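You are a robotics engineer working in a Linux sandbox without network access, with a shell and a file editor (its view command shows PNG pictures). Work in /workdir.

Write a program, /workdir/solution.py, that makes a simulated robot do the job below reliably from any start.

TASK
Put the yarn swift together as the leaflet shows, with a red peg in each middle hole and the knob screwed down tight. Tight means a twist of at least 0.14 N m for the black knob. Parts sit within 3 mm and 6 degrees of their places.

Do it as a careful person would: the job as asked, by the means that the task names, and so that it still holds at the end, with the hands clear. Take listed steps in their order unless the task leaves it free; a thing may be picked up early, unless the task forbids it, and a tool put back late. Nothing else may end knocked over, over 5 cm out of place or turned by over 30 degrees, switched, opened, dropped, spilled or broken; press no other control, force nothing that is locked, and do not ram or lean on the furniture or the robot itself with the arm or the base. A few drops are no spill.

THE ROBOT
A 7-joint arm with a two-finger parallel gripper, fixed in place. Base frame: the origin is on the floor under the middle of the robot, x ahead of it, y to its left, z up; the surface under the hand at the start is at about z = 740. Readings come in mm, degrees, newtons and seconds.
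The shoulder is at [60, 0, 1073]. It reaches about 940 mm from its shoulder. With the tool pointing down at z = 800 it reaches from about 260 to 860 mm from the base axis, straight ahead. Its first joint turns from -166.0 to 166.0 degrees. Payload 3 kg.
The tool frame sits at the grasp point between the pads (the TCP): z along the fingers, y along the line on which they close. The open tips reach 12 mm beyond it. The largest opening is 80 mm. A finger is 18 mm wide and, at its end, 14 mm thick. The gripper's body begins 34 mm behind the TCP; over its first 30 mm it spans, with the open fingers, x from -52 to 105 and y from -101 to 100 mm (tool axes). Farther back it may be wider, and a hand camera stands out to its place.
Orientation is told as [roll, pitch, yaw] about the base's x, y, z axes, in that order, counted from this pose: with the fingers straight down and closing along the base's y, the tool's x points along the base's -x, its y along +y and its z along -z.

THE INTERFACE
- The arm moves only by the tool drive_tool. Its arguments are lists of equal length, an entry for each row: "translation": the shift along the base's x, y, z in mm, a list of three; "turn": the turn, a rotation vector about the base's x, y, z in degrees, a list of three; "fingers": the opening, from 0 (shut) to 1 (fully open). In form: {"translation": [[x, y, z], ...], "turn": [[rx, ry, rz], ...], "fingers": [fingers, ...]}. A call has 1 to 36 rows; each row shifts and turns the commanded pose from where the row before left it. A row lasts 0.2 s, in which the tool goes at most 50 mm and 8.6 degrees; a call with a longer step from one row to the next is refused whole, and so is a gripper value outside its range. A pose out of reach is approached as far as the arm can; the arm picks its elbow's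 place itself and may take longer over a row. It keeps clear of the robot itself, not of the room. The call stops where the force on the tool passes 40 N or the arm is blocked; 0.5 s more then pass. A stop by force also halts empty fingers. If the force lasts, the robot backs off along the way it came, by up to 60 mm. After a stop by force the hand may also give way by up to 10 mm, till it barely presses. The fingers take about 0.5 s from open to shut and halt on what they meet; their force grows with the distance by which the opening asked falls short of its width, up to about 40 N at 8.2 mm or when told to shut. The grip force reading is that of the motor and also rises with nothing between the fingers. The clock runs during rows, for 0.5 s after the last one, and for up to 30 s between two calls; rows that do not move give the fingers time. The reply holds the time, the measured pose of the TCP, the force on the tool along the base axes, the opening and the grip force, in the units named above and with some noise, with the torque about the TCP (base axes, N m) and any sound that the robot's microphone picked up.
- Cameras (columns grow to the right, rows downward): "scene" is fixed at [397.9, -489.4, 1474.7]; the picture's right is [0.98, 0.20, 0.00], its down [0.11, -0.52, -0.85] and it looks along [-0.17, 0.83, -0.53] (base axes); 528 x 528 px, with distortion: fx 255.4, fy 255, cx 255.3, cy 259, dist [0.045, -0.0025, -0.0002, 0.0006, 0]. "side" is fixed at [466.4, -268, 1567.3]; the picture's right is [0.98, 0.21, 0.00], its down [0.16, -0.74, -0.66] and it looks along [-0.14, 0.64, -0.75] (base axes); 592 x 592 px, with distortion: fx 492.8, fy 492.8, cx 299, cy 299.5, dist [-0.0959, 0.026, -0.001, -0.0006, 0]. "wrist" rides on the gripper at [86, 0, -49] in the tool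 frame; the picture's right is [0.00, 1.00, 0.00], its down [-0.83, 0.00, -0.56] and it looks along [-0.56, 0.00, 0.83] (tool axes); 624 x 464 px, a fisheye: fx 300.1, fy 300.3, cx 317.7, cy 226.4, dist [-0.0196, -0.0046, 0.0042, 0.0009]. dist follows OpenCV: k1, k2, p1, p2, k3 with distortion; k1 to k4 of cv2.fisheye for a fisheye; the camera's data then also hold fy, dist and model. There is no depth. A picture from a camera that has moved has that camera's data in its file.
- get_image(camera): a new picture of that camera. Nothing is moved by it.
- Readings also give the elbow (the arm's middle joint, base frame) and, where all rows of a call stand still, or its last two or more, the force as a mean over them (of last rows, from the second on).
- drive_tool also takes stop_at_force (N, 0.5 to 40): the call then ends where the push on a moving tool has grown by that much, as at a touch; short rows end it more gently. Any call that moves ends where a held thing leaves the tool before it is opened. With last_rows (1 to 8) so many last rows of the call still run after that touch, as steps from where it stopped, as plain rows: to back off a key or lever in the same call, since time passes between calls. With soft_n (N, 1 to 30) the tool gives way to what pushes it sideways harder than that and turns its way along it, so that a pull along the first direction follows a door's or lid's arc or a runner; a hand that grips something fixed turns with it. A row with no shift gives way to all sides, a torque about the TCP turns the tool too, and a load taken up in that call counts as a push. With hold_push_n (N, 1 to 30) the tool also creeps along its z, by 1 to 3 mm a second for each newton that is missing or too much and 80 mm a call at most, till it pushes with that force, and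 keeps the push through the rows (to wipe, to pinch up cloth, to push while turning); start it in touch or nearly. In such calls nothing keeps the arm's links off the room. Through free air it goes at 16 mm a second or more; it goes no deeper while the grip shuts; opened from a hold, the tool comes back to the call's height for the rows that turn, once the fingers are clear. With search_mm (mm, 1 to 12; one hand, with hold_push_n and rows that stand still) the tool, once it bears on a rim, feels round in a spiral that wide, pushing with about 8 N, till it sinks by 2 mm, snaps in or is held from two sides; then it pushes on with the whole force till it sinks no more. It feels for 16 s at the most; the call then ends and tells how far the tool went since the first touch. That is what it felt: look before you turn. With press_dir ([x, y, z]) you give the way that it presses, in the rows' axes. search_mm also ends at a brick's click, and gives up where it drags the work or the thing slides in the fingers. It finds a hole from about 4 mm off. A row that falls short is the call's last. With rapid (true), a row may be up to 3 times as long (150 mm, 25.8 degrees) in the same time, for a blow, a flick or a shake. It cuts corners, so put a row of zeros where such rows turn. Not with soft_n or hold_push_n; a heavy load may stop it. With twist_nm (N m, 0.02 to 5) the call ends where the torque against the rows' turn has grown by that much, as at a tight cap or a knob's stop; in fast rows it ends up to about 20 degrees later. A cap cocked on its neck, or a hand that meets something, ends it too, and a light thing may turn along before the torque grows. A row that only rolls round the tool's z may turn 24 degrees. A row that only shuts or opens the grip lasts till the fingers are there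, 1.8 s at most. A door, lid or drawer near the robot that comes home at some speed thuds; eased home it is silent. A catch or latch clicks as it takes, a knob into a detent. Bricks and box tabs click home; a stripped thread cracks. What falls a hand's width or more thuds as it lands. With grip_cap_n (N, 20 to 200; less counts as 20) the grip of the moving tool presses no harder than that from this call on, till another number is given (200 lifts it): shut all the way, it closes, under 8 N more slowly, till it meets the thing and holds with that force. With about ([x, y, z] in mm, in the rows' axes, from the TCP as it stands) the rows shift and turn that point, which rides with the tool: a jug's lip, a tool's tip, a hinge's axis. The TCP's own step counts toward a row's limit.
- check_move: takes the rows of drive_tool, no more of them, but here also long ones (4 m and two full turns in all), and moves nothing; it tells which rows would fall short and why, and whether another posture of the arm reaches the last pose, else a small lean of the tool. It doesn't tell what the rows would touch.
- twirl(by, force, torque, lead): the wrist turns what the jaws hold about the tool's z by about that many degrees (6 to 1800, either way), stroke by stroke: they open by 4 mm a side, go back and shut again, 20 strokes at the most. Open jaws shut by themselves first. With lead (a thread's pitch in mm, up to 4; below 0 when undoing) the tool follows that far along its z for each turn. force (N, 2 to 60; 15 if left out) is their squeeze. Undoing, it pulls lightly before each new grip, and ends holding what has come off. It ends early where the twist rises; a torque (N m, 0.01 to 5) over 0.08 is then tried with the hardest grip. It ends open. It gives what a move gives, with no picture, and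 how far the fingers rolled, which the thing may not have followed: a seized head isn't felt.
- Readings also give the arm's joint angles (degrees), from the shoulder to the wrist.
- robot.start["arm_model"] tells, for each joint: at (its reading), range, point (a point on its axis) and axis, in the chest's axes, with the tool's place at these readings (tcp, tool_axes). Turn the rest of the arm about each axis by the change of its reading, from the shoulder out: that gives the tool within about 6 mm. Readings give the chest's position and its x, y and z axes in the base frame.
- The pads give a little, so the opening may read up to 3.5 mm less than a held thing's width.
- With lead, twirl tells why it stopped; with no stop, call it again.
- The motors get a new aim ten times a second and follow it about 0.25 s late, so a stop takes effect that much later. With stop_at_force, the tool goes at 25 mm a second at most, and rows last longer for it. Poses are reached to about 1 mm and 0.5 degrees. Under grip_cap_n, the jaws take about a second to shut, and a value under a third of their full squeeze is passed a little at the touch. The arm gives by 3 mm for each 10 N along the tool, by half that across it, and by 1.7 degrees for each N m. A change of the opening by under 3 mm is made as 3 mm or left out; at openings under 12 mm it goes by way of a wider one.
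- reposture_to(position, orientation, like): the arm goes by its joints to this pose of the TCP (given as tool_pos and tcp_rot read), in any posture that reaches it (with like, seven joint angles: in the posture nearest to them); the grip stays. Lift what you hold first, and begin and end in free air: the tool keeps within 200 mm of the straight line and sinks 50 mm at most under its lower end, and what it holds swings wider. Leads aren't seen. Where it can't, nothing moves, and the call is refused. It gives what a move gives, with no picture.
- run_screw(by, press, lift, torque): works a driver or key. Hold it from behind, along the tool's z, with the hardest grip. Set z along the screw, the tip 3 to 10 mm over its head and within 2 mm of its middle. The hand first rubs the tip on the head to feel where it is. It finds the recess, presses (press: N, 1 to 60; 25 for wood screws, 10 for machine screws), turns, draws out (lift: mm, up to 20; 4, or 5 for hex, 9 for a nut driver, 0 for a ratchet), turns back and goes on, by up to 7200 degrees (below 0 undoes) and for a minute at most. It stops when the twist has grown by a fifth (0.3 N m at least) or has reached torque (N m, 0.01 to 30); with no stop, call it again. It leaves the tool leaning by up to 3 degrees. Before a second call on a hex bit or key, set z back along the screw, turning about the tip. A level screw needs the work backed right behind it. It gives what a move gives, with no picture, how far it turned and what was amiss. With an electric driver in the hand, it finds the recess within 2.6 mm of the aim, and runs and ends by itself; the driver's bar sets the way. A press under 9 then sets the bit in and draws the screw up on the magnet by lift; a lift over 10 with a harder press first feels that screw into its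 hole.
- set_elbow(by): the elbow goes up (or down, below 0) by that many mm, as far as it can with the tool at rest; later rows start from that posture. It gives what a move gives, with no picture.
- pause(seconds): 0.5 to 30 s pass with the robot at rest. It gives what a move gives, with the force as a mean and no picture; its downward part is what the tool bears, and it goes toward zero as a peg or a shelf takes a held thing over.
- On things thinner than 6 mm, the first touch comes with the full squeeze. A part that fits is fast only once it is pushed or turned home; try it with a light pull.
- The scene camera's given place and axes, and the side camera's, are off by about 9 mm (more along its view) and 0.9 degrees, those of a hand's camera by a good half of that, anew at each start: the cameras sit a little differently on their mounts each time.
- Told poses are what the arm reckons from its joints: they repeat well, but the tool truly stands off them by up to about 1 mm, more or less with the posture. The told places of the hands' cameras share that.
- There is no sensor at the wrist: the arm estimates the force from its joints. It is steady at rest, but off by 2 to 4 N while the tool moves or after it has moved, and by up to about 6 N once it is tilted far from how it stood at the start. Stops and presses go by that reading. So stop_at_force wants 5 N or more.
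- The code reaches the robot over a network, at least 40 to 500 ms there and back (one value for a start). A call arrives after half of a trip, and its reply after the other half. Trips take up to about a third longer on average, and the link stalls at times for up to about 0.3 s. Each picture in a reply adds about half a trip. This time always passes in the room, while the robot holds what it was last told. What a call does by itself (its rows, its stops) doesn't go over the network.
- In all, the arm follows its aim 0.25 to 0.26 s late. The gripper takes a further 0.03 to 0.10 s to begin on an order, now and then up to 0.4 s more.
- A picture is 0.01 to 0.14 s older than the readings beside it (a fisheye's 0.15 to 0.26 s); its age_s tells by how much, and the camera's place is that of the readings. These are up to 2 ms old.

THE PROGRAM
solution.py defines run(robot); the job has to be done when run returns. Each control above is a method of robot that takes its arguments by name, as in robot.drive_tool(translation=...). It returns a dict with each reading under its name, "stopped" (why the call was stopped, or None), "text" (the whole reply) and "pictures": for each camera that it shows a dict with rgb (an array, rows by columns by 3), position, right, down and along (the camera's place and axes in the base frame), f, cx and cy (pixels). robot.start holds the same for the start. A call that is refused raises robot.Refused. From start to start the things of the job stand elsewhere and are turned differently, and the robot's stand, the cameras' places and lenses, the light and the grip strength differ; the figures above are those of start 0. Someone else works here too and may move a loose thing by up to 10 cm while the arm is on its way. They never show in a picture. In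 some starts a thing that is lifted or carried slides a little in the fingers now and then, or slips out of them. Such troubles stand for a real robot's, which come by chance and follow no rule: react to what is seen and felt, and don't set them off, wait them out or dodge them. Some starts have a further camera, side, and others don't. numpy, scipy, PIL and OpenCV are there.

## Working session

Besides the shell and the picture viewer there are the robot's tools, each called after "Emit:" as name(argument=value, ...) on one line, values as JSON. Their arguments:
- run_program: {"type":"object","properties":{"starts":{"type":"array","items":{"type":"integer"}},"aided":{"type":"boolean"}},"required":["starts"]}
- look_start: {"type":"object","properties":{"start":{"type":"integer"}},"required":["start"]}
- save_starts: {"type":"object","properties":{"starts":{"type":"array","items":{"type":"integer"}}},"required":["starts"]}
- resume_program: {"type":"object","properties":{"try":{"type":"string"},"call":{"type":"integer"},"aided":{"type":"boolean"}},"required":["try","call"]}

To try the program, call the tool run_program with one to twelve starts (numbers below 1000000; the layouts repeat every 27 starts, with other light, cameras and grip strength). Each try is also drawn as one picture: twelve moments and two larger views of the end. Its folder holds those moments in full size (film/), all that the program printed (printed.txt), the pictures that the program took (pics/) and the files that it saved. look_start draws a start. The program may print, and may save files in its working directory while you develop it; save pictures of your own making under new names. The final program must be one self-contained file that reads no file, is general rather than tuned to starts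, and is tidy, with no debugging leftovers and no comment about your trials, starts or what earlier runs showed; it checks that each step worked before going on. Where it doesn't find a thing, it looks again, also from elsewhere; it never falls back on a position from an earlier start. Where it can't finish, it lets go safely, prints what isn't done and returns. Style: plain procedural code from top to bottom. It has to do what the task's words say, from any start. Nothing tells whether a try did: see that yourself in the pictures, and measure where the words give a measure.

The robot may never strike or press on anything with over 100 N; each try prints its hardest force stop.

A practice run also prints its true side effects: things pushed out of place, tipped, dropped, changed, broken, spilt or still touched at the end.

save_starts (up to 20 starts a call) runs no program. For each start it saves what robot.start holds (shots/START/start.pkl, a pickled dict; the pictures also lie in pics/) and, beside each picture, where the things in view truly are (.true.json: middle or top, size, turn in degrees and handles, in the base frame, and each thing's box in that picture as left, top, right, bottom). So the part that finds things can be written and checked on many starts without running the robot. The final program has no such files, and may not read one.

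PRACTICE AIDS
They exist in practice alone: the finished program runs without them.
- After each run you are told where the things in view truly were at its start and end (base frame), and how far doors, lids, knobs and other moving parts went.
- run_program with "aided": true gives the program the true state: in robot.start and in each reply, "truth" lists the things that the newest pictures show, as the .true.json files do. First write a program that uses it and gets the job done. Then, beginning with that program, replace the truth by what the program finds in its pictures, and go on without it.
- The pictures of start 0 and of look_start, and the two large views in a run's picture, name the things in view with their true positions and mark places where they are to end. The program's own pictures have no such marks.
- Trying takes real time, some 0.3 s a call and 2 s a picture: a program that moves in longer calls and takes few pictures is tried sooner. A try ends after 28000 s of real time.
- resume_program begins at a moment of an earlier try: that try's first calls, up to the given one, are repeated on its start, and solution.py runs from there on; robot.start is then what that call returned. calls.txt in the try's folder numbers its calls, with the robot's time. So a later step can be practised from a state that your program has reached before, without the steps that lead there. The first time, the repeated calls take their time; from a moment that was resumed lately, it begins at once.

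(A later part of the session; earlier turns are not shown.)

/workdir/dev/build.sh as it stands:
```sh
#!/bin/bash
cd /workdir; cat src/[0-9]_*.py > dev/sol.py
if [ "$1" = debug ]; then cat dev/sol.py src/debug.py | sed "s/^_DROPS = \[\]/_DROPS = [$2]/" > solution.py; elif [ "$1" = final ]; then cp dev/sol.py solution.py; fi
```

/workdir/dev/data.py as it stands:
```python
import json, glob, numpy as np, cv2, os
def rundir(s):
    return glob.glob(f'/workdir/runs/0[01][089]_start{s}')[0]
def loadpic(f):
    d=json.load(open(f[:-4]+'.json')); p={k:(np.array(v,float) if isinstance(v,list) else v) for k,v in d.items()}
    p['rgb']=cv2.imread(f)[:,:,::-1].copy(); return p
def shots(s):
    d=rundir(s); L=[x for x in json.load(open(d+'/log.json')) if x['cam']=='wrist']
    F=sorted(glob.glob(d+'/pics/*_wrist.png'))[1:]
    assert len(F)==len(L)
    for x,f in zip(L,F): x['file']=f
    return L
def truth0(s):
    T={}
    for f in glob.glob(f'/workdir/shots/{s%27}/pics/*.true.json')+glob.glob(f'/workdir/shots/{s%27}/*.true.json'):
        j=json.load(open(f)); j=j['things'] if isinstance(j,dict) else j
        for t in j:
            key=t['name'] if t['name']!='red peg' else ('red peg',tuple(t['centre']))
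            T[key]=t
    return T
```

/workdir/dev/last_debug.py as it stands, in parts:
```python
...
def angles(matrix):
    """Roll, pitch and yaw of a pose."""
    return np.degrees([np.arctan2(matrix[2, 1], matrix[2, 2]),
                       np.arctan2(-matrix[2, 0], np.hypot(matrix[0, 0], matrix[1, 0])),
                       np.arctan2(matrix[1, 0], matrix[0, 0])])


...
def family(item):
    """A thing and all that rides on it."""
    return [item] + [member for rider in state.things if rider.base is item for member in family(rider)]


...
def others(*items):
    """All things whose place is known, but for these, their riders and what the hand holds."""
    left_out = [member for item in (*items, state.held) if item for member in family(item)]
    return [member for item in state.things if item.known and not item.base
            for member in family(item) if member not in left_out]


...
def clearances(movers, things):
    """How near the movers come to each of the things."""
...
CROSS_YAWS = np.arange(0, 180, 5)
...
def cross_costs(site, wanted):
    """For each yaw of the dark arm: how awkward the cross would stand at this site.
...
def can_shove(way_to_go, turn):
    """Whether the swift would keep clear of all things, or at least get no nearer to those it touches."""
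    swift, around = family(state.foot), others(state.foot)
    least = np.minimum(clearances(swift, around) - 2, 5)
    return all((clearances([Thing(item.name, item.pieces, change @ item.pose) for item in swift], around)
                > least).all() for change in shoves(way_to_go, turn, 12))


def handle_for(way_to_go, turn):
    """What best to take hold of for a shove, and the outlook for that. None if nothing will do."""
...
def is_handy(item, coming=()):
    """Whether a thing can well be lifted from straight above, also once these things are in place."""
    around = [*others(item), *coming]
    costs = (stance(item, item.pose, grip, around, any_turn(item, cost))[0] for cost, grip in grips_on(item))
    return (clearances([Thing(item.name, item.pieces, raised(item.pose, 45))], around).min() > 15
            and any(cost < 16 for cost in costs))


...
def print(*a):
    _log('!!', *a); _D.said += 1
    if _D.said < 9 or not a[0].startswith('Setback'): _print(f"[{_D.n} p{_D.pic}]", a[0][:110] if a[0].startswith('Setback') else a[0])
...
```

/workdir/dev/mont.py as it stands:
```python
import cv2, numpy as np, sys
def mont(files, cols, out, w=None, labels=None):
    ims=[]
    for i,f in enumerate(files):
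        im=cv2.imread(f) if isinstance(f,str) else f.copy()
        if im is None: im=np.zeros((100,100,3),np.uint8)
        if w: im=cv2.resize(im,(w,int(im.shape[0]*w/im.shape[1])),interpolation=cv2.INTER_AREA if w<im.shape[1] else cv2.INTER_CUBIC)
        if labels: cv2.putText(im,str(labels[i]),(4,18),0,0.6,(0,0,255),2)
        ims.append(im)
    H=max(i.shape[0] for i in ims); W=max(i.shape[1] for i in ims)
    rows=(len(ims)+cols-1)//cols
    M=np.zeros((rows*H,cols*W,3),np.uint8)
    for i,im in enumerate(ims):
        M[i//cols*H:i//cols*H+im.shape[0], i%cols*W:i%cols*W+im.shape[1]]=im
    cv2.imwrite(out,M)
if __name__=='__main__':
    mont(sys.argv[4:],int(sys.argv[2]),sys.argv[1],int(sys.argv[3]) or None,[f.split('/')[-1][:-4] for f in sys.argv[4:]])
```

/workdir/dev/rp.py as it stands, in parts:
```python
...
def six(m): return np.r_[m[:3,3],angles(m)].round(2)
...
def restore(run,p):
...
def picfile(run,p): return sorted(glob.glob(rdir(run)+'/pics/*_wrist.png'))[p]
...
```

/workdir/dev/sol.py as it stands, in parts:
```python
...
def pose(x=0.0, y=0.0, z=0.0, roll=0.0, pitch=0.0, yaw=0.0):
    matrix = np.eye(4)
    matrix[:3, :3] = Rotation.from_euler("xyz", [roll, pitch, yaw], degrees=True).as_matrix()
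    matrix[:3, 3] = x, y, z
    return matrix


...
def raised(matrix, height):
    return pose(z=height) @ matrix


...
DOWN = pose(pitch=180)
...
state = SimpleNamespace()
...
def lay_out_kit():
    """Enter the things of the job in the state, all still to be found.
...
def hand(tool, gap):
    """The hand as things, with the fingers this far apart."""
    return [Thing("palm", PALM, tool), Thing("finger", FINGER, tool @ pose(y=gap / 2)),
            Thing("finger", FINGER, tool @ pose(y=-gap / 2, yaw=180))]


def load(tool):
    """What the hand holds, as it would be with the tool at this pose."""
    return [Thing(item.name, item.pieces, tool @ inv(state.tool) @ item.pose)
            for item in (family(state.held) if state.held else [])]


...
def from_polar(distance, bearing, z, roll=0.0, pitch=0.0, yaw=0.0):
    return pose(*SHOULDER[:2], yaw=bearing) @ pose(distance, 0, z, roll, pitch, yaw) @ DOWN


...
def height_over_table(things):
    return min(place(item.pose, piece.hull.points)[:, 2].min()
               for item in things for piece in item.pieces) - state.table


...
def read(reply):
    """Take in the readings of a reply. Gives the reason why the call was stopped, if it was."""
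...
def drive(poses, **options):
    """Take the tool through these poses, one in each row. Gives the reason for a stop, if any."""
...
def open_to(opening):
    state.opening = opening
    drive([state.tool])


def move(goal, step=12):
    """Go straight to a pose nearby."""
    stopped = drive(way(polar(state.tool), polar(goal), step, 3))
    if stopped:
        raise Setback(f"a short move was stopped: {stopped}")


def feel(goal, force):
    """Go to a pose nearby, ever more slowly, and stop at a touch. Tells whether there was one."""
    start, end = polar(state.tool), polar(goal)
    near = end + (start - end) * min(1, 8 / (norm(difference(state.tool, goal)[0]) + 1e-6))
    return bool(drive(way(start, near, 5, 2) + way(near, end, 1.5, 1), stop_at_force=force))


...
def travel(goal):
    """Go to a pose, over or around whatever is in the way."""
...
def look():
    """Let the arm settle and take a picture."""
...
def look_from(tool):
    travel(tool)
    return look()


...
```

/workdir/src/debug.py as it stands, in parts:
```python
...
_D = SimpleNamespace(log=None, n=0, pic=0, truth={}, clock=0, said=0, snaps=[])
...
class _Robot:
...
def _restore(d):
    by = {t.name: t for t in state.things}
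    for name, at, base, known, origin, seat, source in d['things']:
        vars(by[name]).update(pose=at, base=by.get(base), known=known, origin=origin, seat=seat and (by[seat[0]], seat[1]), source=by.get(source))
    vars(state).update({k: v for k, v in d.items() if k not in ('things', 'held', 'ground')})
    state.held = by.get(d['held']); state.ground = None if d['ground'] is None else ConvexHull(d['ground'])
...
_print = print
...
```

Emit:
resume_program(try="035_start88", call=141, aided=true)

```text
start 88: the program ran to its end; ended at 390 s after 67 calls; force stops 2, the hardest at 66 N; side effects: none; picture: runs/037_start88/film.png
truly, at the start (base frame, mm): swift foot middle [811.0, -19.0, 781.0], turned 108.0 degrees; brass collar middle [651.0, 85.0, 747.0], turned 20.0 degrees; dark lower arm middle [580.0, 151.0, 750.0], turned -93.0 degrees; pale upper arm middle [512.0, -188.0, 750.0], turned -90.0 degrees; red peg middle [581.0, -258.0, 799.0], turned -86.0 degrees; red peg middle [584.0, -308.0, 799.0], turned -86.0 degrees; red peg middle [587.0, -358.0, 799.0], turned -86.0 degrees; red peg middle [591.0, -408.0, 799.0], turned -86.0 degrees; black knob middle [893.0, 263.0, 755.0], turned -30.0 degrees; peg block middle [586.0, -333.0, 749.0], turned -86.0 degrees
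truly, at the end (base frame, mm): swift foot middle [706.0, -33.0, 781.0], turned 106.0 degrees; brass collar middle [706.0, -33.0, 781.0], turned 68.0 degrees; dark lower arm middle [793.0, 41.0, 750.0], turned 171.0 degrees; pale upper arm middle [512.0, -188.0, 750.0], turned -90.0 degrees; red peg middle [581.0, -258.0, 799.0], turned -86.0 degrees; red peg middle [584.0, -308.0, 799.0], turned -86.0 degrees; red peg middle [587.0, -358.0, 799.0], turned -86.0 degrees; red peg middle [591.0, -408.0, 799.0], turned -86.0 degrees; black knob middle [737.0, 218.0, 755.0], turned -45.0 degrees
False False 19.7 15.943227654272505 [(132, [662.0, 83.0, 773.0], 174.0), (90, [661.0, 70.0, 755.0], 174.0), (90, [661.0, 70.0, 755.0], 174.0)] {'name': 'dark lower arm', 'centre': [661.0, 70.0, 755.0], 'size': [410.0, 30.0, 20.0], 'yaw': 174.0, 'tilt': 90, 'foot_top_z': [740.0, 770.0]}
[(-188, 100, (90, [657.0, 70.0, 799.0]), 20.0, None), (-150, 250, (90, [661.0, 69.0, 876.0]), 20.0, None), (-60, 360, (90, [715.0, 65.0, 951.0]), 20.0, None), (0, 392, (90, [775.0, 56.0, 982.0]), 20.0, None), (60, 385, (90, [834.0, 52.0, 976.0]), 20.0, None), (120, 300, (90, [876.0, 48.0, 908.0]), 20.0, None), (170, 180, (90, [866.0, 50.0, 897.0]), 20.0, 'stopped in row 8: the force on'), (188, 60, (91, [866.0, 52.0, 897.0]), 20.0, 'stopped in row 3: the force on'), (188, 22, (91, [866.0, 52.0, 897.0]), 20.0, 'stopped in row 2: the force on')] {'name': 'dark lower arm', 'centre': [793.0, 41.0, 750.0], 'size': [410.0, 30.0, 20.0], 'yaw': 171.0, 'tilt': 0, 'foot_top_z': [740.0, 760.0]}
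```

```bash
cd /workdir; cat > dev/exp_push.py <<'E'

def run(robot):
    _D.log = open('log.txt', 'w'); _D.drops = []
    R = _Robot(robot)
    vars(state).update(robot=R); lay_out_kit()
    _restore({q: s for n, q, s in _pk.load(open('/workdir/runs/035_start88/snaps.pkl', 'rb'))}[36])
    state.held = None; arm = state.dark; state.opening = 80
    read(R.pause(seconds=0.5))
    def now():
        look(); return ([t for t in _D.truth if t['name'] == 'dark lower arm'] or [None])[0]
    def truth():
        look_from(from_polar(480, 7, 1050)); return now()
    arm.known = False
    t = truth()
    for WAY, ROLL, H, PUSH in PLAN:
        c = np.array(t['centre']); yaw = (t['yaw'] + 90) % 180 - 90
        side = 45 < t['tilt'] < 135
        w = 20 if side else 30
        frame = pose(c[0], c[1], 740, yaw=yaw)
        grip = frame @ pose(-50, 0, H) @ DOWN
        state.opening = w + 20
        travel(raised(grip, 60)); a = feel(grip, 9); move(grip); open_to(0); g = state.gap
        edge = frame @ pose(y=w / 2 * WAY); start = state.tool
        arc = [edge @ pose(roll=-WAY * r) @ inv(edge) @ start for r in np.linspace(0, ROLL, 12)[1:]]
        b = drive(arc, stop_at_force=15); T = [now()]
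        up = height_over_table(hand(state.tool, 40))
        open_to(w + 6); T.append(now())
        c = feel(pose(*frame[:3, 1] * WAY * PUSH) @ state.tool, 12); T.append(now())
        open_to(w + 20); T.append(now())
        move(state.tool @ pose(z=-50)); T.append(now())
        t = truth()
        _print(a, b, c, g, up, [(q['tilt'], q['centre']) for q in T if q], t)
        if not 45 < t['tilt'] < 135: break
E
(cat dev/sol.py src/debug.py; echo "PLAN=[(1,32,33,12),(1,34,35,20)]"; cat dev/exp_push.py) > solution.py
```

```text
(no output)
```

Emit:
resume_program(try="035_start88", call=141, aided=true)

```text
start 88: the program crashed; ended at 324 s after 31 calls; force stops 0; side effects: none; picture: runs/038_start88/film.png
truly, at the start (base frame, mm): swift foot middle [811.0, -19.0, 781.0], turned 108.0 degrees; brass collar middle [651.0, 85.0, 747.0], turned 20.0 degrees; dark lower arm middle [580.0, 151.0, 750.0], turned -93.0 degrees; pale upper arm middle [512.0, -188.0, 750.0], turned -90.0 degrees; red peg middle [581.0, -258.0, 799.0], turned -86.0 degrees; red peg middle [584.0, -308.0, 799.0], turned -86.0 degrees; red peg middle [587.0, -358.0, 799.0], turned -86.0 degrees; red peg middle [591.0, -408.0, 799.0], turned -86.0 degrees; black knob middle [893.0, 263.0, 755.0], turned -30.0 degrees; peg block middle [586.0, -333.0, 749.0], turned -86.0 degrees
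truly, at the end (base frame, mm): 
False None False 19.7 5.082128674528349 [(121, [662.0, 81.0, 758.0]), (115, [662.0, 79.0, 758.0]), (146, [663.0, 89.0, 757.0])] None
Traceback (most recent call last):
  File "solution.py", line 1572, in run
    if not 45 < t['tilt'] < 135: break
                ~^^^^^^^^
TypeError: 'NoneType' object is not subscriptable
```

```bash
cd /workdir; tail -12 runs/038_start88/log.txt | cut -c1-220; ls runs/038_start88 runs/038_start88/pics | head -40 | tr '\n' ' '
```

```text
[8 p2 289s] feel False [-0.  -0.4 -1.8]
[9 p2 290s]   > drive 1  [611.2, 77.3, 772.9] [0.1, -0.3, -6.2] F [-0.8, 0.2, -1.4] gap 40.0 
[10 p2 292s]   > drive 1  [611.1, 76.8, 772.4] [0.1, -0.2, -6.2] F [-0.9, 0.4, -1.7] gap 19.7 
[11 p2 295s]   > drive 11 15 [613.7, 95.8, 772.9] [-31.8, -0.1, -5.9] F [-1.6, 0.0, -0.2] gap 19.7 
[14 p3 299s]   > drive 1  [613.6, 95.5, 773.6] [-32.1, -0.4, -6.0] F [-1.0, -1.1, 0.3] gap 25.9 
[17 p4 304s]   > drive 7 12 [614.0, 107.2, 772.9] [-32.1, -0.4, -6.0] F [1.0, 0.0, -2.0] gap 25.9 
[17 p4 304s] feel False [0.9 0.5 0.7]
[20 p5 307s]   > drive 1  [614.1, 107.0, 773.1] [-31.7, -0.1, -6.0] F [0.4, 0.7, -1.8] gap 39.7 
[23 p6 312s]   > drive 5  [617.0, 133.2, 816.0] [-31.7, -0.1, -6.0] F [2.4, -0.1, -1.5] gap 39.7 
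[25 p7 313s]   route [[572, 13, 816, 0, -19], [572, 13, 979, 0, -19], [480, 7, 1050, 0, 0], [480, 7, 1050, 0, 0]] 0.0s
[26 p7 318s]   > drive 12  [536.7, 58.9, 1049.7] [0.2, -0.3, 6.9] F [-0.6, -0.2, -0.3] gap 39.7 
[27 p7 319s]   > set_e 0  [536.8, 58.9, 1049.7] [0.0, -0.3, 6.9] F [-2.1, -0.7, -0.5] gap 39.7 {'out of reach, approached as far as the arm can': 'row 1'}
runs/038_start88: calls.txt film film.png log.txt pics printed.txt solution.py  runs/038_start88/pics: 178_wrist.json 178_wrist.png 180_wrist.json 180_wrist.png 188_wrist.json 188_wrist.png 191_wrist.json 191_wrist.png 195_wrist.json 195_wrist.png 198_wrist.json 198_wrist.png 201_wrist.json 201_wrist.png 205_wrist.json 205_wrist.png 208_wrist.json 208_wrist.png 
```

View /workdir/runs/038_start88/film.png

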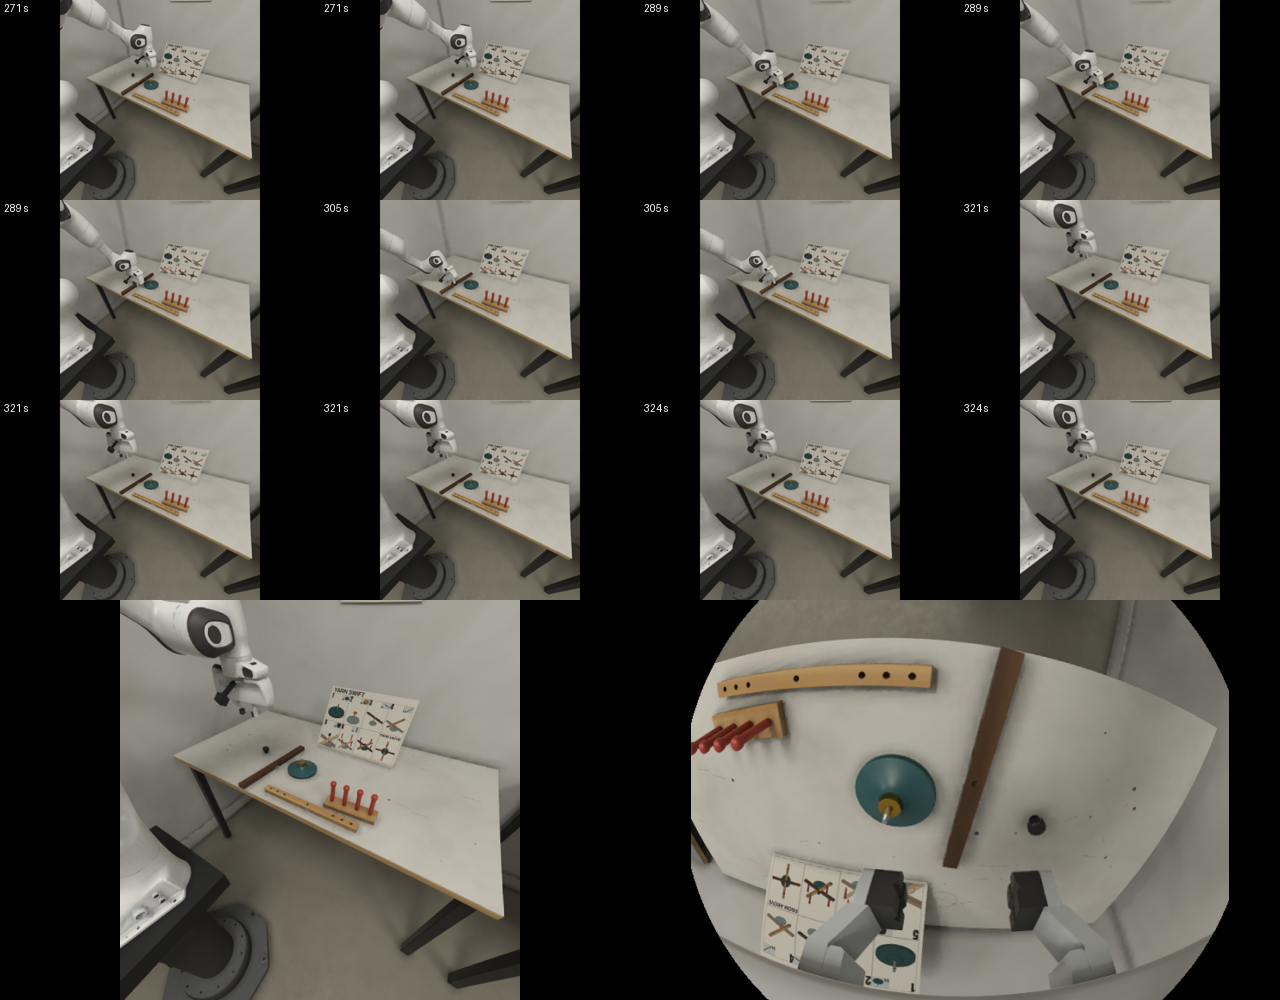

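```bash
cd /workdir
dev/build.sh debug; grep -n "^_DROPS" solution.py
```

```text
1510:_DROPS = []
```

Emit:
run_program(starts=[91,92,93,94,95,96,97,98,99,100,101,102])

```text
start 91: the program ran to its end; ended at 625 s after 336 calls; force stops 0; side effects: none; picture: runs/039_start91/film.png
truly, at the start (base frame, mm): swift foot middle [652.0, 365.0, 781.0], turned -98.0 degrees; brass collar middle [400.0, 488.0, 747.0], turned 90.0 degrees; dark lower arm middle [479.0, 409.0, 750.0], turned -134.0 degrees; pale upper arm middle [708.0, 35.0, 750.0], turned 133.0 degrees; red peg middle [759.0, 239.0, 799.0], turned -38.0 degrees; red peg middle [798.0, 208.0, 799.0], turned -38.0 degrees; red peg middle [838.0, 178.0, 799.0], turned -38.0 degrees; red peg middle [877.0, 147.0, 799.0], turned -38.0 degrees; black knob middle [435.0, 257.0, 755.0], turned -53.0 degrees
truly, at the end (base frame, mm): swift foot middle [607.0, 350.0, 781.0], turned -99.0 degrees; brass collar middle [607.0, 350.0, 781.0], turned 66.0 degrees; dark lower arm middle [607.0, 350.0, 798.0], turned -10.0 degrees; pale upper arm middle [607.0, 350.0, 798.0], turned 80.0 degrees; red peg middle [463.0, 376.0, 847.0], turned -55.0 degrees; red peg middle [633.0, 493.0, 847.0], turned -145.0 degrees; red peg middle [581.0, 207.0, 847.0], turned -145.0 degrees; red peg middle [749.0, 324.0, 847.0], turned 4.0 degrees; black knob middle [607.0, 350.0, 825.0], turned -63.0 degrees
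[336 p85] The yarn swift is put together.
calls 336 pics 85 clock 624 cpu 37

start 92: the program ran to its end; ended at 787 s after 390 calls; force stops 0; side effects: none; picture: runs/039_start92/film.png
truly, at the start (base frame, mm): swift foot middle [578.0, 573.0, 781.0], turned -76.0 degrees; brass collar middle [177.0, 760.0, 747.0], turned 17.0 degrees; dark lower arm middle [272.0, 545.0, 750.0], turned 134.0 degrees; pale upper arm middle [663.0, 138.0, 750.0], turned 156.0 degrees; red peg middle [713.0, 364.0, 799.0], turned -12.0 degrees; red peg middle [762.0, 354.0, 799.0], turned -12.0 degrees; red peg middle [811.0, 343.0, 799.0], turned -12.0 degrees; red peg middle [860.0, 333.0, 799.0], turned -12.0 degrees; black knob middle [357.0, 615.0, 755.0], turned -168.0 degrees
truly, at the end (base frame, mm): swift foot middle [516.0, 466.0, 781.0], turned -74.0 degrees; brass collar middle [516.0, 466.0, 781.0], turned -14.0 degrees; dark lower arm middle [516.0, 465.0, 798.0], turned 3.0 degrees; pale upper arm middle [516.0, 465.0, 798.0], turned 93.0 degrees; red peg middle [371.0, 458.0, 847.0], turned -42.0 degrees; red peg middle [510.0, 610.0, 847.0], turned -132.0 degrees; red peg middle [523.0, 321.0, 847.0], turned -7.0 degrees; red peg middle [661.0, 472.0, 847.0], turned 46.0 degrees; black knob middle [516.0, 466.0, 825.0], turned -176.0 degrees
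[390 p100] The yarn swift is put together.
calls 390 pics 100 clock 786 cpu 43

start 93: the program ran to its end; ended at 642 s after 362 calls; force stops 0; side effects: none; picture: runs/039_start93/film.png
truly, at the start (base frame, mm): swift foot middle [498.0, 523.0, 781.0], turned 115.0 degrees; brass collar middle [249.0, 411.0, 747.0], turned -16.0 degrees; dark lower arm middle [255.0, 488.0, 750.0], turned -44.0 degrees; pale upper arm middle [653.0, 172.0, 750.0], turned 108.0 degrees; red peg middle [691.0, 412.0, 799.0], turned -58.0 degrees; red peg middle [718.0, 370.0, 799.0], turned -58.0 degrees; red peg middle [745.0, 328.0, 799.0], turned -58.0 degrees; red peg middle [771.0, 285.0, 799.0], turned -58.0 degrees; black knob middle [315.0, 522.0, 755.0], turned -147.0 degrees; peg block middle [731.0, 349.0, 749.0], turned -58.0 degrees
truly, at the end (base frame, mm): swift foot middle [484.0, 463.0, 781.0], turned 117.0 degrees; brass collar middle [484.0, 463.0, 781.0], turned 9.0 degrees; dark lower arm middle [484.0, 463.0, 798.0], turned -155.0 degrees; pale upper arm middle [484.0, 463.0, 798.0], turned -66.0 degrees; red peg middle [425.0, 595.0, 847.0], turned -111.0 degrees; red peg middle [352.0, 402.0, 847.0], turned -20.0 degrees; red peg middle [616.0, 523.0, 847.0], turned -21.0 degrees; red peg middle [542.0, 331.0, 847.0], turned -75.0 degrees; black knob middle [484.0, 463.0, 824.0], turned 124.0 degrees
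[42 p11] Setback: the collar is no longer where it was
[362 p94] The yarn swift is put together.
calls 362 pics 94 clock 641 cpu 38

start 94: the program ran to its end; ended at 569 s after 313 calls; force stops 0; side effects: none; picture: runs/039_start94/film.png
truly, at the start (base frame, mm): swift foot middle [622.0, -102.0, 781.0], turned -30.0 degrees; brass collar middle [578.0, 34.0, 747.0], turned 79.0 degrees; dark lower arm middle [446.0, 14.0, 750.0], turned -88.0 degrees; pale upper arm middle [475.0, -546.0, 750.0], turned -113.0 degrees; red peg middle [620.0, -428.0, 799.0], turned -83.0 degrees; red peg middle [627.0, -478.0, 799.0], turned -83.0 degrees; red peg middle [633.0, -527.0, 799.0], turned -83.0 degrees; red peg middle [639.0, -577.0, 799.0], turned -83.0 degrees; black knob middle [381.0, 82.0, 755.0], turned 161.0 degrees
truly, at the end (base frame, mm): swift foot middle [577.0, -146.0, 781.0], turned -29.0 degrees; brass collar middle [577.0, -146.0, 781.0], turned 61.0 degrees; dark lower arm middle [577.0, -146.0, 798.0], turned 45.0 degrees; pale upper arm middle [577.0, -146.0, 798.0], turned -45.0 degrees; red peg middle [473.0, -44.0, 847.0], turned -90.0 degrees; red peg middle [679.0, -43.0, 847.0], turned -180.0 degrees; red peg middle [474.0, -249.0, 847.0], turned -180.0 degrees; red peg middle [680.0, -248.0, 847.0], turned 0.0 degrees; black knob middle [577.0, -146.0, 824.0], turned -142.0 degrees
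[313 p79] The yarn swift is put together.
calls 313 pics 79 clock 569 cpu 33

start 95: the program ran to its end; ended at 555 s after 288 calls; force stops 0; side effects: none; picture: runs/039_start95/film.png
truly, at the start (base frame, mm): swift foot middle [397.0, 487.0, 781.0], turned -137.0 degrees; brass collar middle [497.0, 423.0, 747.0], turned 144.0 degrees; dark lower arm middle [162.0, 445.0, 750.0], turned -39.0 degrees; pale upper arm middle [569.0, 128.0, 750.0], turned -45.0 degrees; red peg middle [626.0, 262.0, 799.0], turned -16.0 degrees; red peg middle [674.0, 248.0, 799.0], turned -16.0 degrees; red peg middle [722.0, 235.0, 799.0], turned -16.0 degrees; red peg middle [770.0, 221.0, 799.0], turned -16.0 degrees; black knob middle [373.0, 661.0, 755.0], turned -115.0 degrees
truly, at the end (base frame, mm): swift foot middle [397.0, 487.0, 781.0], turned -137.0 degrees; brass collar middle [397.0, 487.0, 781.0], turned 94.0 degrees; dark lower arm middle [397.0, 487.0, 798.0], turned -120.0 degrees; pale upper arm middle [397.0, 487.0, 798.0], turned 150.0 degrees; red peg middle [626.0, 262.0, 799.0], turned -16.0 degrees; red peg middle [674.0, 248.0, 799.0], turned -16.0 degrees; red peg middle [722.0, 235.0, 799.0], turned -16.0 degrees; red peg middle [770.0, 221.0, 799.0], turned -16.0 degrees; black knob middle [324.0, 575.0, 755.0], turned -116.0 degrees
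[119 p31] Setback: the knob is no longer where it was
[131 p35] Setback: there is no way to take the knob
[143 p39] Setback: there is no way to take the knob
[155 p43] Setback: there is no way to take the knob
[167 p47] Setback: there is no way to take the knob
[179 p51] Setback: there is no way to take the knob
[191 p55] Setback: there is no way to take the knob
[203 p59] Setback: there is no way to take the knob
[288 p87] Not done: the knob is not on; the knob is not tight; 4 middle holes have no peg
calls 288 pics 87 clock 555 cpu 210

start 96: the program ran to its end; ended at 662 s after 382 calls; force stops 0; side effects: none; picture: runs/039_start96/film.png
truly, at the start (base frame, mm): swift foot middle [421.0, 412.0, 781.0], turned 134.0 degrees; brass collar middle [198.0, 522.0, 747.0], turned 6.0 degrees; dark lower arm middle [233.0, 721.0, 750.0], turned -151.0 degrees; pale upper arm middle [512.0, 154.0, 750.0], turned 136.0 degrees; red peg middle [692.0, 390.0, 799.0], turned -72.0 degrees; red peg middle [707.0, 342.0, 799.0], turned -72.0 degrees; red peg middle [722.0, 294.0, 799.0], turned -72.0 degrees; red peg middle [737.0, 246.0, 799.0], turned -72.0 degrees; black knob middle [508.0, 630.0, 755.0], turned -50.0 degrees
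truly, at the end (base frame, mm): swift foot middle [421.0, 412.0, 781.0], turned 134.0 degrees; brass collar middle [421.0, 413.0, 781.0], turned -24.0 degrees; dark lower arm middle [421.0, 412.0, 798.0], turned 24.0 degrees; pale upper arm middle [421.0, 412.0, 798.0], turned 115.0 degrees; red peg middle [289.0, 352.0, 847.0], turned -21.0 degrees; red peg middle [360.0, 544.0, 847.0], turned -110.0 degrees; red peg middle [481.0, 280.0, 847.0], turned -110.0 degrees; red peg middle [552.0, 471.0, 847.0], turned -5.0 degrees; black knob middle [421.0, 412.0, 825.0], turned -23.0 degrees
[118 p31] Setback: the knob is no longer where it was
[156 p41] Setback: the knob cannot be made out in the fingers
[382 p98] The yarn swift is put together.
calls 382 pics 98 clock 662 cpu 44

start 97: the program ran to its end; ended at 653 s after 353 calls; force stops 0; side effects: none; picture: runs/039_start97/film.png
truly, at the start (base frame, mm): swift foot middle [657.0, 332.0, 781.0], turned -15.0 degrees; brass collar middle [343.0, 417.0, 747.0], turned -140.0 degrees; dark lower arm middle [296.0, 582.0, 750.0], turned 135.0 degrees; pale upper arm middle [561.0, 123.0, 750.0], turned 134.0 degrees; red peg middle [694.0, 139.0, 799.0], turned -33.0 degrees; red peg middle [736.0, 112.0, 799.0], turned -33.0 degrees; red peg middle [778.0, 85.0, 799.0], turned -33.0 degrees; red peg middle [820.0, 58.0, 799.0], turned -33.0 degrees; black knob middle [495.0, 642.0, 755.0], turned -174.0 degrees
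truly, at the end (base frame, mm): swift foot middle [580.0, 317.0, 781.0], turned -16.0 degrees; brass collar middle [580.0, 317.0, 781.0], turned -144.0 degrees; dark lower arm middle [580.0, 317.0, 798.0], turned -5.0 degrees; pale upper arm middle [580.0, 317.0, 798.0], turned 84.0 degrees; red peg middle [594.0, 461.0, 847.0], turned 39.0 degrees; red peg middle [435.0, 330.0, 847.0], turned -50.0 degrees; red peg middle [724.0, 303.0, 847.0], turned -50.0 degrees; red peg middle [566.0, 172.0, 847.0], turned -68.0 degrees; black knob middle [580.0, 317.0, 825.0], turned 156.0 degrees
[104 p26] Setback: the pale arm has slipped out of the fingers
[353 p90] The yarn swift is put together.
calls 353 pics 90 clock 653 cpu 39

start 98: the program ran to its end; ended at 635 s after 313 calls; force stops 0; side effects: none; picture: runs/039_start98/film.png
truly, at the start (base frame, mm): swift foot middle [504.0, 328.0, 781.0], turned 149.0 degrees; brass collar middle [355.0, 427.0, 747.0], turned 169.0 degrees; dark lower arm middle [264.0, 325.0, 750.0], turned -48.0 degrees; pale upper arm middle [639.0, 190.0, 750.0], turned -136.0 degrees; red peg middle [648.0, 69.0, 799.0], turned -26.0 degrees; red peg middle [693.0, 47.0, 799.0], turned -26.0 degrees; red peg middle [738.0, 25.0, 799.0], turned -26.0 degrees; red peg middle [783.0, 3.0, 799.0], turned -26.0 degrees; black knob middle [464.0, 580.0, 755.0], turned 82.0 degrees
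truly, at the end (base frame, mm): swift foot middle [503.0, 328.0, 781.0], turned 149.0 degrees; brass collar middle [503.0, 328.0, 781.0], turned 150.0 degrees; dark lower arm middle [503.0, 328.0, 798.0], turned -140.0 degrees; pale upper arm middle [503.0, 328.0, 798.0], turned -51.0 degrees; red peg middle [411.0, 441.0, 847.0], turned -96.0 degrees; red peg middle [615.0, 420.0, 847.0], turned -5.0 degrees; red peg middle [391.0, 236.0, 847.0], turned -5.0 degrees; red peg middle [594.0, 216.0, 847.0], turned -21.0 degrees; black knob middle [503.0, 328.0, 824.0], turned 140.0 degrees
[313 p80] The yarn swift is put together.
calls 313 pics 80 clock 634 cpu 33

start 99: the program ran to its end; ended at 718 s after 390 calls; force stops 0; side effects: none; picture: runs/039_start99/film.png
truly, at the start (base frame, mm): swift foot middle [629.0, 570.0, 781.0], turned 4.0 degrees; brass collar middle [307.0, 770.0, 747.0], turned -29.0 degrees; dark lower arm middle [260.0, 584.0, 750.0], turned -39.0 degrees; pale upper arm middle [580.0, 251.0, 750.0], turned -50.0 degrees; red peg middle [640.0, 323.0, 799.0], turned -35.0 degrees; red peg middle [681.0, 294.0, 799.0], turned -35.0 degrees; red peg middle [722.0, 266.0, 799.0], turned -35.0 degrees; red peg middle [763.0, 237.0, 799.0], turned -35.0 degrees; black knob middle [372.0, 722.0, 755.0], turned 82.0 degrees
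truly, at the end (base frame, mm): swift foot middle [554.0, 450.0, 781.0], turned 5.0 degrees; brass collar middle [554.0, 451.0, 781.0], turned -72.0 degrees; dark lower arm middle [554.0, 450.0, 798.0], turned -6.0 degrees; pale upper arm middle [554.0, 451.0, 798.0], turned -96.0 degrees; red peg middle [410.0, 466.0, 847.0], turned -52.0 degrees; red peg middle [570.0, 595.0, 847.0], turned -142.0 degrees; red peg middle [537.0, 306.0, 847.0], turned -141.0 degrees; red peg middle [698.0, 434.0, 847.0], turned -6.0 degrees; black knob middle [554.0, 450.0, 825.0], turned 66.0 degrees
[46 p11] Setback: the collar has slipped out of the fingers
[390 p101] The yarn swift is put together.
calls 390 pics 101 clock 717 cpu 44

start 100: the program ran to its end; ended at 679 s after 332 calls; force stops 0; side effects: none; picture: runs/039_start100/film.png
truly, at the start (base frame, mm): swift foot middle [486.0, 464.0, 781.0], turned 59.0 degrees; brass collar middle [127.0, 731.0, 747.0], turned -16.0 degrees; dark lower arm middle [315.0, 393.0, 750.0], turned 126.0 degrees; pale upper arm middle [577.0, 54.0, 750.0], turned -57.0 degrees; red peg middle [713.0, 217.0, 799.0], turned -66.0 degrees; red peg middle [733.0, 171.0, 799.0], turned -66.0 degrees; red peg middle [753.0, 125.0, 799.0], turned -66.0 degrees; red peg middle [773.0, 79.0, 799.0], turned -66.0 degrees; black knob middle [189.0, 624.0, 755.0], turned -124.0 degrees
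truly, at the end (base frame, mm): swift foot middle [485.0, 463.0, 781.0], turned 59.0 degrees; brass collar middle [485.0, 463.0, 781.0], turned -5.0 degrees; dark lower arm middle [485.0, 463.0, 798.0], turned 0.0 degrees; pale upper arm middle [485.0, 463.0, 798.0], turned -90.0 degrees; red peg middle [486.0, 608.0, 847.0], turned 45.0 degrees; red peg middle [340.0, 464.0, 847.0], turned -45.0 degrees; red peg middle [630.0, 463.0, 847.0], turned -45.0 degrees; red peg middle [483.0, 318.0, 847.0], turned -105.0 degrees; black knob middle [485.0, 463.0, 825.0], turned -143.0 degrees
[34 p9] Setback: the collar has slipped out of the fingers
[332 p85] The yarn swift is put together.
calls 332 pics 85 clock 678 cpu 35

start 101: the program ran to its end; ended at 568 s after 326 calls; force stops 0; side effects: none; picture: runs/039_start101/film.png
truly, at the start (base frame, mm): swift foot middle [537.0, 513.0, 781.0], turned -8.0 degrees; brass collar middle [359.0, 578.0, 747.0], turned -109.0 degrees; dark lower arm middle [384.0, 822.0, 750.0], turned 42.0 degrees; pale upper arm middle [736.0, 340.0, 750.0], turned -125.0 degrees; red peg middle [758.0, 210.0, 799.0], turned -39.0 degrees; red peg middle [797.0, 178.0, 799.0], turned -39.0 degrees; red peg middle [835.0, 146.0, 799.0], turned -39.0 degrees; red peg middle [874.0, 114.0, 799.0], turned -39.0 degrees; black knob middle [257.0, 559.0, 755.0], turned 106.0 degrees; peg block middle [816.0, 162.0, 749.0], turned -39.0 degrees
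truly, at the end (base frame, mm): swift foot middle [506.0, 467.0, 781.0], turned -6.0 degrees; brass collar middle [506.0, 467.0, 781.0], turned -128.0 degrees; dark lower arm middle [507.0, 467.0, 798.0], turned 5.0 degrees; pale upper arm middle [507.0, 467.0, 798.0], turned -85.0 degrees; red peg middle [493.0, 611.0, 847.0], turned -130.0 degrees; red peg middle [363.0, 453.0, 847.0], turned -40.0 degrees; red peg middle [651.0, 480.0, 847.0], turned -40.0 degrees; red peg middle [519.0, 322.0, 847.0], turned -40.0 degrees; black knob middle [506.0, 467.0, 825.0], turned 92.0 degrees
[326 p83] The yarn swift is put together.
calls 326 pics 83 clock 568 cpu 35

start 102: the program ran to its end; ended at 612 s after 356 calls; force stops 0; side effects: none; picture: runs/039_start102/film.png
truly, at the start (base frame, mm): swift foot middle [606.0, 513.0, 781.0], turned -164.0 degrees; brass collar middle [439.0, 553.0, 747.0], turned -8.0 degrees; dark lower arm middle [333.0, 505.0, 750.0], turned -38.0 degrees; pale upper arm middle [651.0, 204.0, 750.0], turned -34.0 degrees; red peg middle [690.0, 348.0, 799.0], turned -45.0 degrees; red peg middle [725.0, 312.0, 799.0], turned -45.0 degrees; red peg middle [760.0, 277.0, 799.0], turned -45.0 degrees; red peg middle [795.0, 242.0, 799.0], turned -45.0 degrees; black knob middle [338.0, 831.0, 755.0], turned -73.0 degrees
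truly, at the end (base frame, mm): swift foot middle [531.0, 454.0, 781.0], turned -166.0 degrees; brass collar middle [531.0, 454.0, 781.0], turned -21.0 degrees; dark lower arm middle [532.0, 454.0, 798.0], turned 1.0 degrees; pale upper arm middle [531.0, 453.0, 798.0], turned -89.0 degrees; red peg middle [387.0, 452.0, 847.0], turned -44.0 degrees; red peg middle [530.0, 598.0, 847.0], turned -134.0 degrees; red peg middle [533.0, 308.0, 847.0], turned -134.0 degrees; red peg middle [677.0, 456.0, 847.0], turned 1.0 degrees; black knob middle [531.0, 454.0, 825.0], turned -113.0 degrees
[356 p88] The yarn swift is put together.
calls 356 pics 88 clock 612 cpu 36
```

```bash
cd /workdir; dev/lg 039_start95 112 143 150 | grep -v "stencil\|route\|> drive" | head -40; echo -----; dev/lg 039_start96 128 185 150 | grep -v "stencil\|route\|fit [a-z ]* 4 q" | head -50
```

```text
[112 p29 162s] fit foot 1 q 0.90 [397.81 486.87 740.02 -0.01 0.01 8.18] 
[112 p29 162s] == check_seat pale arm 
[112 p29 162s] fit pale arm 1 q 0.93 [397.93 486.8 788.02 0.88 0.03 149.87] 
[112 p29 162s] == insert knob 
[112 p29 162s] plan_grip knob 7.9 [ 0. 23. -0.] 330 0.1s
[112 p29 162s] == pick knob 
[112 p29 162s] plan_grip knob 7.9 [ 0. 23. -0.] 330 0.1s
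[115 p30 170s] fit knob 1 q 0.70 [374.51 661.46 740.14 0. -0. 0.22] 
[117 p30 174s] feel False [-0.3 0.5 0.8]
[119 p31 175s] fit knob 1 q 0.00 [374.51 661.46 740.14 0. -0. 0.22] 
[119 p31 175s] !! Setback: the knob is no longer where it was
[119 p31 175s] == regroup
[131 p35 191s] fit foot 4 q 0.96 [398.15 486.82 739.95 -0.02 -0.02 8.09] 
[131 p35 191s] fit leaflet 4 q 0.91 [660.68 457.43 740.65 0. -0. -43.06] 
[131 p35 191s] fit peg block 4 q 0.93 [698.3 241.25 739.62 0.01 -0. 163.9 ] 
[131 p35 191s] == find knob 
[131 p35 191s] fit knob 4 q 0.50 [ 822.28 -238.16 756.71 -169.29 90. -131.67] 
[131 p35 191s] fit knob 4 q 0.50 [ 840.28 -214.42 756.59 6. 90. -114.49] 
[131 p35 191s] fit knob 4 q 0.50 [ 867.94 -277.86 756.63 6.61 90. 123.76] 
[131 p35 191s] fit knob 4 q 0.58 [ 831.92 -220.69 783.48 -173.68 -6.38 -179.91] 
[131 p35 191s] fit knob 4 q 0.53 [ 828.75 -207.66 761.09 173.27 85.97 93.94] 
[131 p35 191s] fit knob 4 q 0.50 [ 869.08 -244.79 760.16 -166.83 82.29 69.46] 
[131 p35 191s] fit knob 4 q 0.52 [ 800.16 -195.98 772.38 -4.99 4.57 -0.92] 
[131 p35 191s] fit knob 4 q 0.53 [ 792.03 -206.07 790.35 167.65 88.61 -152.52] 
[131 p35 191s] fit knob 4 q 0.57 [ 811.47 -211.81 794.62 113.18 88.12 -126.46] 
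[131 p35 191s] fit knob 4 q 0.52 [ 801.76 -179.25 790.31 141.86 86.59 68.46] 
[131 p35 191s] fit knob 4 q 0.59 [ 770.37 -145.93 824.58 -152.63 85.96 128.35] 
[131 p35 191s] fit knob 4 q 0.50 [ 816.46 -189.89 817.89 -14.73 78.83 150.03] 
[131 p35 191s] fit knob 4 q 0.66 [786.98 379.38 814.89 166.53 24.48 175.8 ] 
[131 p35 191s] fit knob 4 q 0.59 [771.18 378.69 808.76 174.39 74.57 176.49] 
[131 p35 191s] fit knob 4 q 0.70 [796.45 393.73 803.28 151.12 79.51 39.86] 
[131 p35 191s] fit knob 4 q 0.62 [791.07 400.37 799.01 38.73 86.42 -48.29] 
[131 p35 191s] fit knob 4 q 0.50 [777.99 388.03 803.74 9.56 87.79 -27.99] 
[131 p35 191s] == insert knob 
[131 p35 191s] cross yaw 60 0.0 0.0s
[131 p35 191s] == pick knob 
[131 p35 191s] !! Setback: there is no way to take the knob
[131 p35 191s] == regroup
[143 p39 226s] fit foot 4 q 0.95 [397.84 486.61 740.47 -0.01 -0.02 8.16] 
[143 p39 226s] fit leaflet 4 q 0.91 [661.19 457.59 740.62 0. -0. -42.94] 
-----
[128 p34 188s] > drive 8 [97.0, 508.1, 1149.6] [-0.3, 0.0, 86.1] F [-0.1, 0.2, -0.6] gap 79.9 
[130 p35 189s] == find knob 
[130 p35 189s] == insert knob 
[130 p35 189s] plan_grip dark arm 7.0 [70. 17. -0.] 0 0.0s
[130 p35 189s] plan_grip pale arm 6.5 [70. 17. -0.] 0 0.0s
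[130 p35 189s] == shove [0. 0.] 9.634232996064398 pale arm
[130 p35 189s] plan_grip pale arm 6.5 [70. 17. -0.] 0 0.0s
[131 p35 194s] > drive 12 [402.3, 480.0, 865.1] [0.2, 0.0, 105.5] F [-1.0, 2.2, -0.4] gap 49.9 
[133 p36 196s] fit foot 1 q 0.94 [420.8 412.18 739.71 -0.02 0.05 1.15] 
[133 p36 196s] fit dark arm 1 q 0.93 [420.85 412.2 787.69 -0.01 0.14 15.37] 
[133 p36 196s] fit pale arm 1 q 0.93 [420.92 412.18 787.71 0.36 0.01 105.65] 
[134 p36 197s] > drive 2 [402.1, 479.4, 845.2] [-0.2, 0.2, 106.0] F [0.9, 1.9, -1.8] gap 49.9 
[135 p36 200s] > drive 13 9 [402.4, 479.6, 804.6] [0.2, -0.4, 105.5] F [1.1, 1.8, -0.3] gap 49.9 
[135 p36 200s] feel False [-0.3 0. 0.1]
[137 p37 201s] fit foot 1 q 0.92 [420.72 412.35 739.96 -0.03 0.05 1.16] 
[137 p37 201s] fit dark arm 1 q 0.92 [420.79 412.37 788.03 -0.06 0.02 15.35] 
[137 p37 201s] fit pale arm 1 q 0.92 [420.84 412.42 788.07 0.33 0.08 105.58] 
[138 p37 203s] > drive 1 [402.3, 479.6, 804.8] [-0.2, 0.2, 105.5] F [1.1, -0.5, 1.0] gap 49.9 
[139 p37 204s] > drive 1 [402.3, 479.6, 804.7] [-0.2, 0.2, 105.5] F [1.1, -0.4, 1.1] gap 29.9 
[140 p37 206s] > drive 5 [391.7, 475.5, 804.9] [-0.2, 0.1, 115.0] F [1.9, 1.3, 0.2] gap 29.9 
[141 p37 207s] > drive 1 [391.6, 475.5, 804.9] [-0.2, 0.1, 115.1] F [2.4, 1.0, 0.2] gap 49.9 
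[142 p37 209s] > drive 6 [391.6, 475.6, 865.0] [-0.2, 0.1, 115.1] F [1.5, 0.8, -2.1] gap 49.9 
[144 p38 210s] fit foot 1 q 0.82 [420.31 412.33 739.75 -0.01 -0.01 10.06] 
[144 p38 210s] cross yaw 25 0.0 1.4s
[144 p38 210s] plan_grip knob 22.9 [ 0. 23. -10.] 45 0.3s
[144 p38 210s] == pick knob 
[144 p38 210s] plan_grip knob 22.9 [ 0. 23. -10.] 45 0.4s
[145 p38 214s] > drive 12 [486.5, 678.8, 822.9] [0.1, -9.9, 44.0] F [0.5, -1.1, 1.0] gap 52.9 
[147 p39 215s] fit knob 1 q 0.80 [486.94 679.75 739.46 0. -0. -0.98] 
[148 p39 216s] > drive 2 [487.5, 679.5, 802.5] [0.1, -10.0, 44.1] F [2.5, 1.3, 0.0] gap 52.9 
[149 p39 220s] > drive 13 9 [486.8, 680.0, 762.6] [0.1, -10.0, 44.1] F [1.7, 1.4, -0.6] gap 52.9 
[149 p39 220s] feel False [ 0.1 -0.2 -0.1]
[151 p40 221s] fit knob 1 q 0.54 [489.83 682.1 737.36 0. 0. -0.98] 
[152 p40 222s] > drive 1 [489.2, 682.1, 760.5] [0.1, -9.9, 44.1] F [0.8, -0.2, -0.8] gap 52.9 
[153 p40 223s] > drive 1 [489.3, 681.9, 760.2] [0.1, -9.9, 44.1] F [0.7, -0.3, -0.5] gap 32.8 
[154 p40 225s] > drive 6 [489.1, 682.0, 790.0] [0.1, -9.9, 44.1] F [-0.5, 1.4, -1.8] gap 32.8 
[156 p41 226s] fit knob 1 held q 0.42 [ -2.19 0.59 -21.79 -0.04 -1.8 -0.03] 
[156 p41 226s] fit knob 1 held q 0.45 [ 14.09 1.56 -35.96 0.16 -19.43 0.08] 
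[156 p41 226s] fit knob 1 held q 0.22 [ 5.9 1.66 -29.59 0.05 6.25 0.09] 
[156 p41 226s] fit knob 1 held q 0.46 [ -6.75 0.57 -19.34 -0.01 10.36 -0. ] 
[156 p41 226s] fit knob 1 held q 0.45 [ -1.71 0.57 -25.89 -0.16 18.27 0.05] 
[156 p41 226s] fit knob 1 held q 0.44 [ -1.14 0.69 -20.31 0.04 -20.41 -0.04] 
[156 p41 226s] fit knob 1 held q 0.46 [ -2.6 0.56 -25.9 0.07 22.82 0.03] 
[156 p41 226s] fit knob 1 held q 0.48 [ -1.82 0.49 -19.31 0. -20.97 -0.03] 
[156 p41 226s] !! Setback: the knob cannot be made out in the fingers
[156 p41 226s] == regroup
[157 p41 228s] > drive 6 [489.3, 682.2, 849.4] [0.0, -9.9, 44.1] F [0.2, 1.7, -1.4] gap 32.8 
[157 p41 228s] == return_to_block
[157 p41 228s] == carry_back
[158 p41 230s] > drive 3 [489.5, 682.0, 800.9] [0.1, -10.0, 44.1] F [-1.3, -0.7, 0.2] gap 32.8 
```

```bash
cd /workdir; dev/py - <<'E'
from rp import *
v=restore('039_start95',35); state.held=None
for t in state.things: t.known=True
k=state.knob
print(six(k.pose),six(state.foot.pose),six(state.dark.pose),six(state.leaflet.pose),is_handy(k))
here=state.foot.pose[:2,3]
c=cross_costs(here,[k]); print(dict(zip(CROSS_YAWS.tolist(),c.round().tolist())))
turns=((CROSS_YAWS-angles(state.dark.pose)[2]+90)%180-90)
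for i in np.argsort(c+abs(turns)/15)[:6]: print(CROSS_YAWS[i],turns[i].round(),c[i].round(),can_shove(0*here,turns[i]),bool(handle_for(0*here,turns[i])))
print(clearances(family(state.foot),others(state.foot)).round(1),[t.name for t in others(state.foot)])
E
```

```text
[374.51 661.46 740.14   0.    -0.     0.22] [397.81 486.87 740.02  -0.01   0.01   8.18] [397.82 486.88 788.02   0.     0.02  59.92] [660.48 456.63 741.46   0.    -0.   -42.77] True
{0: 228.0, 5: 282.0, 10: 294.0, 15: 257.0, 20: 222.0, 25: 193.0, 30: 158.0, 35: 142.0, 40: 115.0, 45: 98.0, 50: 71.0, 55: 46.0, 60: 45.0, 65: 59.0, 70: 81.0, 75: 108.0, 80: 142.0, 85: 181.0, 90: 228.0, 95: 282.0, 100: 294.0, 105: 257.0, 110: 222.0, 115: 193.0, 120: 158.0, 125: 142.0, 130: 115.0, 135: 98.0, 140: 71.0, 145: 46.0, 150: 45.0, 155: 59.0, 160: 81.0, 165: 108.0, 170: 142.0, 175: 181.0}
60 0.0 45.0 True True
55 -5.0 46.0 True True
150 -90.0 45.0 False True
145 85.0 46.0 False True
65 5.0 59.0 True True
155 -85.0 59.0 False True
[28. 40. 40. 40. 40. 40. 40.] ['leaflet', 'peg block', 'peg 1', 'peg 2', 'peg 3', 'peg 4', 'knob']
```

```bash
cd /workdir; dev/lg 039_start95 131 131 200 | grep stencil; dev/lg 039_start95 143 143 200 | grep -v "q 0.[45]" | head; cat dev/pics.py; dev/py - <<'E'
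from rp import *
ims=[cv2.imread(picfile('039_start95',p)) for p in (32,33,34,35)]+[cv2.imread(picfile('039_start96',p)) for p in (40,41)]
ims=[cv2.resize(i,None,fx=.8,fy=.8,interpolation=cv2.INTER_AREA) for i in ims]
cv2.imwrite('/workdir/view/p.png',np.vstack([np.hstack(ims[:3]),np.hstack(ims[3:])]))
E
```

```text
[131 p35 191s] stencil knob 0 [(0.69, [828.0, -224.0, 0.0]), (0.59, [912.0, -208.0, 0.0]), (0.58, [860.0, -256.0, 0.0])]
[131 p35 191s] stencil knob 0 [(0.69, [828.0, -224.0, 0.0]), (0.59, [912.0, -208.0, 0.0]), (0.58, [860.0, -256.0, 0.0])]
[131 p35 191s] stencil knob 30 [(0.68, [800.0, -192.0, 0.0]), (0.58, [832.0, -220.0, 0.0]), (0.56, [916.0, -140.0, 0.0])]
[131 p35 191s] stencil knob 60 [(0.63, [772.0, -160.0, 0.0]), (0.57, [804.0, -184.0, 0.0]), (0.57, [772.0, 372.0, 0.0])]
[143 p39 226s] fit foot 4 q 0.95 [397.84 486.61 740.47 -0.01 -0.02 8.16] 
[143 p39 226s] fit leaflet 4 q 0.91 [661.19 457.59 740.62 0. -0. -42.94] 
[143 p39 226s] fit peg block 4 q 0.92 [697.77 241.2 740.15 0.01 -0. 163.88] 
[143 p39 226s] fit knob 4 q 0.67 [798.78 395.56 803.45 151.12 79.51 42.66] 
[143 p39 226s] == insert knob 
[143 p39 226s] cross yaw 60 0.0 0.0s
[143 p39 226s] == pick knob 
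[143 p39 226s] !! Setback: there is no way to take the knob
[143 p39 226s] == regroup
import sys; from rp import *
run=sys.argv[1]; ps=[int(a) for a in sys.argv[2:]]
ims=[cv2.imread(picfile(run,p)) for p in ps]
for im,p in zip(ims,ps): cv2.putText(im,str(p),(8,24),0,0.8,(0,0,255),2)
while len(ims)%2: ims.append(ims[0]*0)
cv2.imwrite('view/p.png',np.vstack([np.hstack(ims[i:i+2]) for i in range(0,len(ims),2)]))
```

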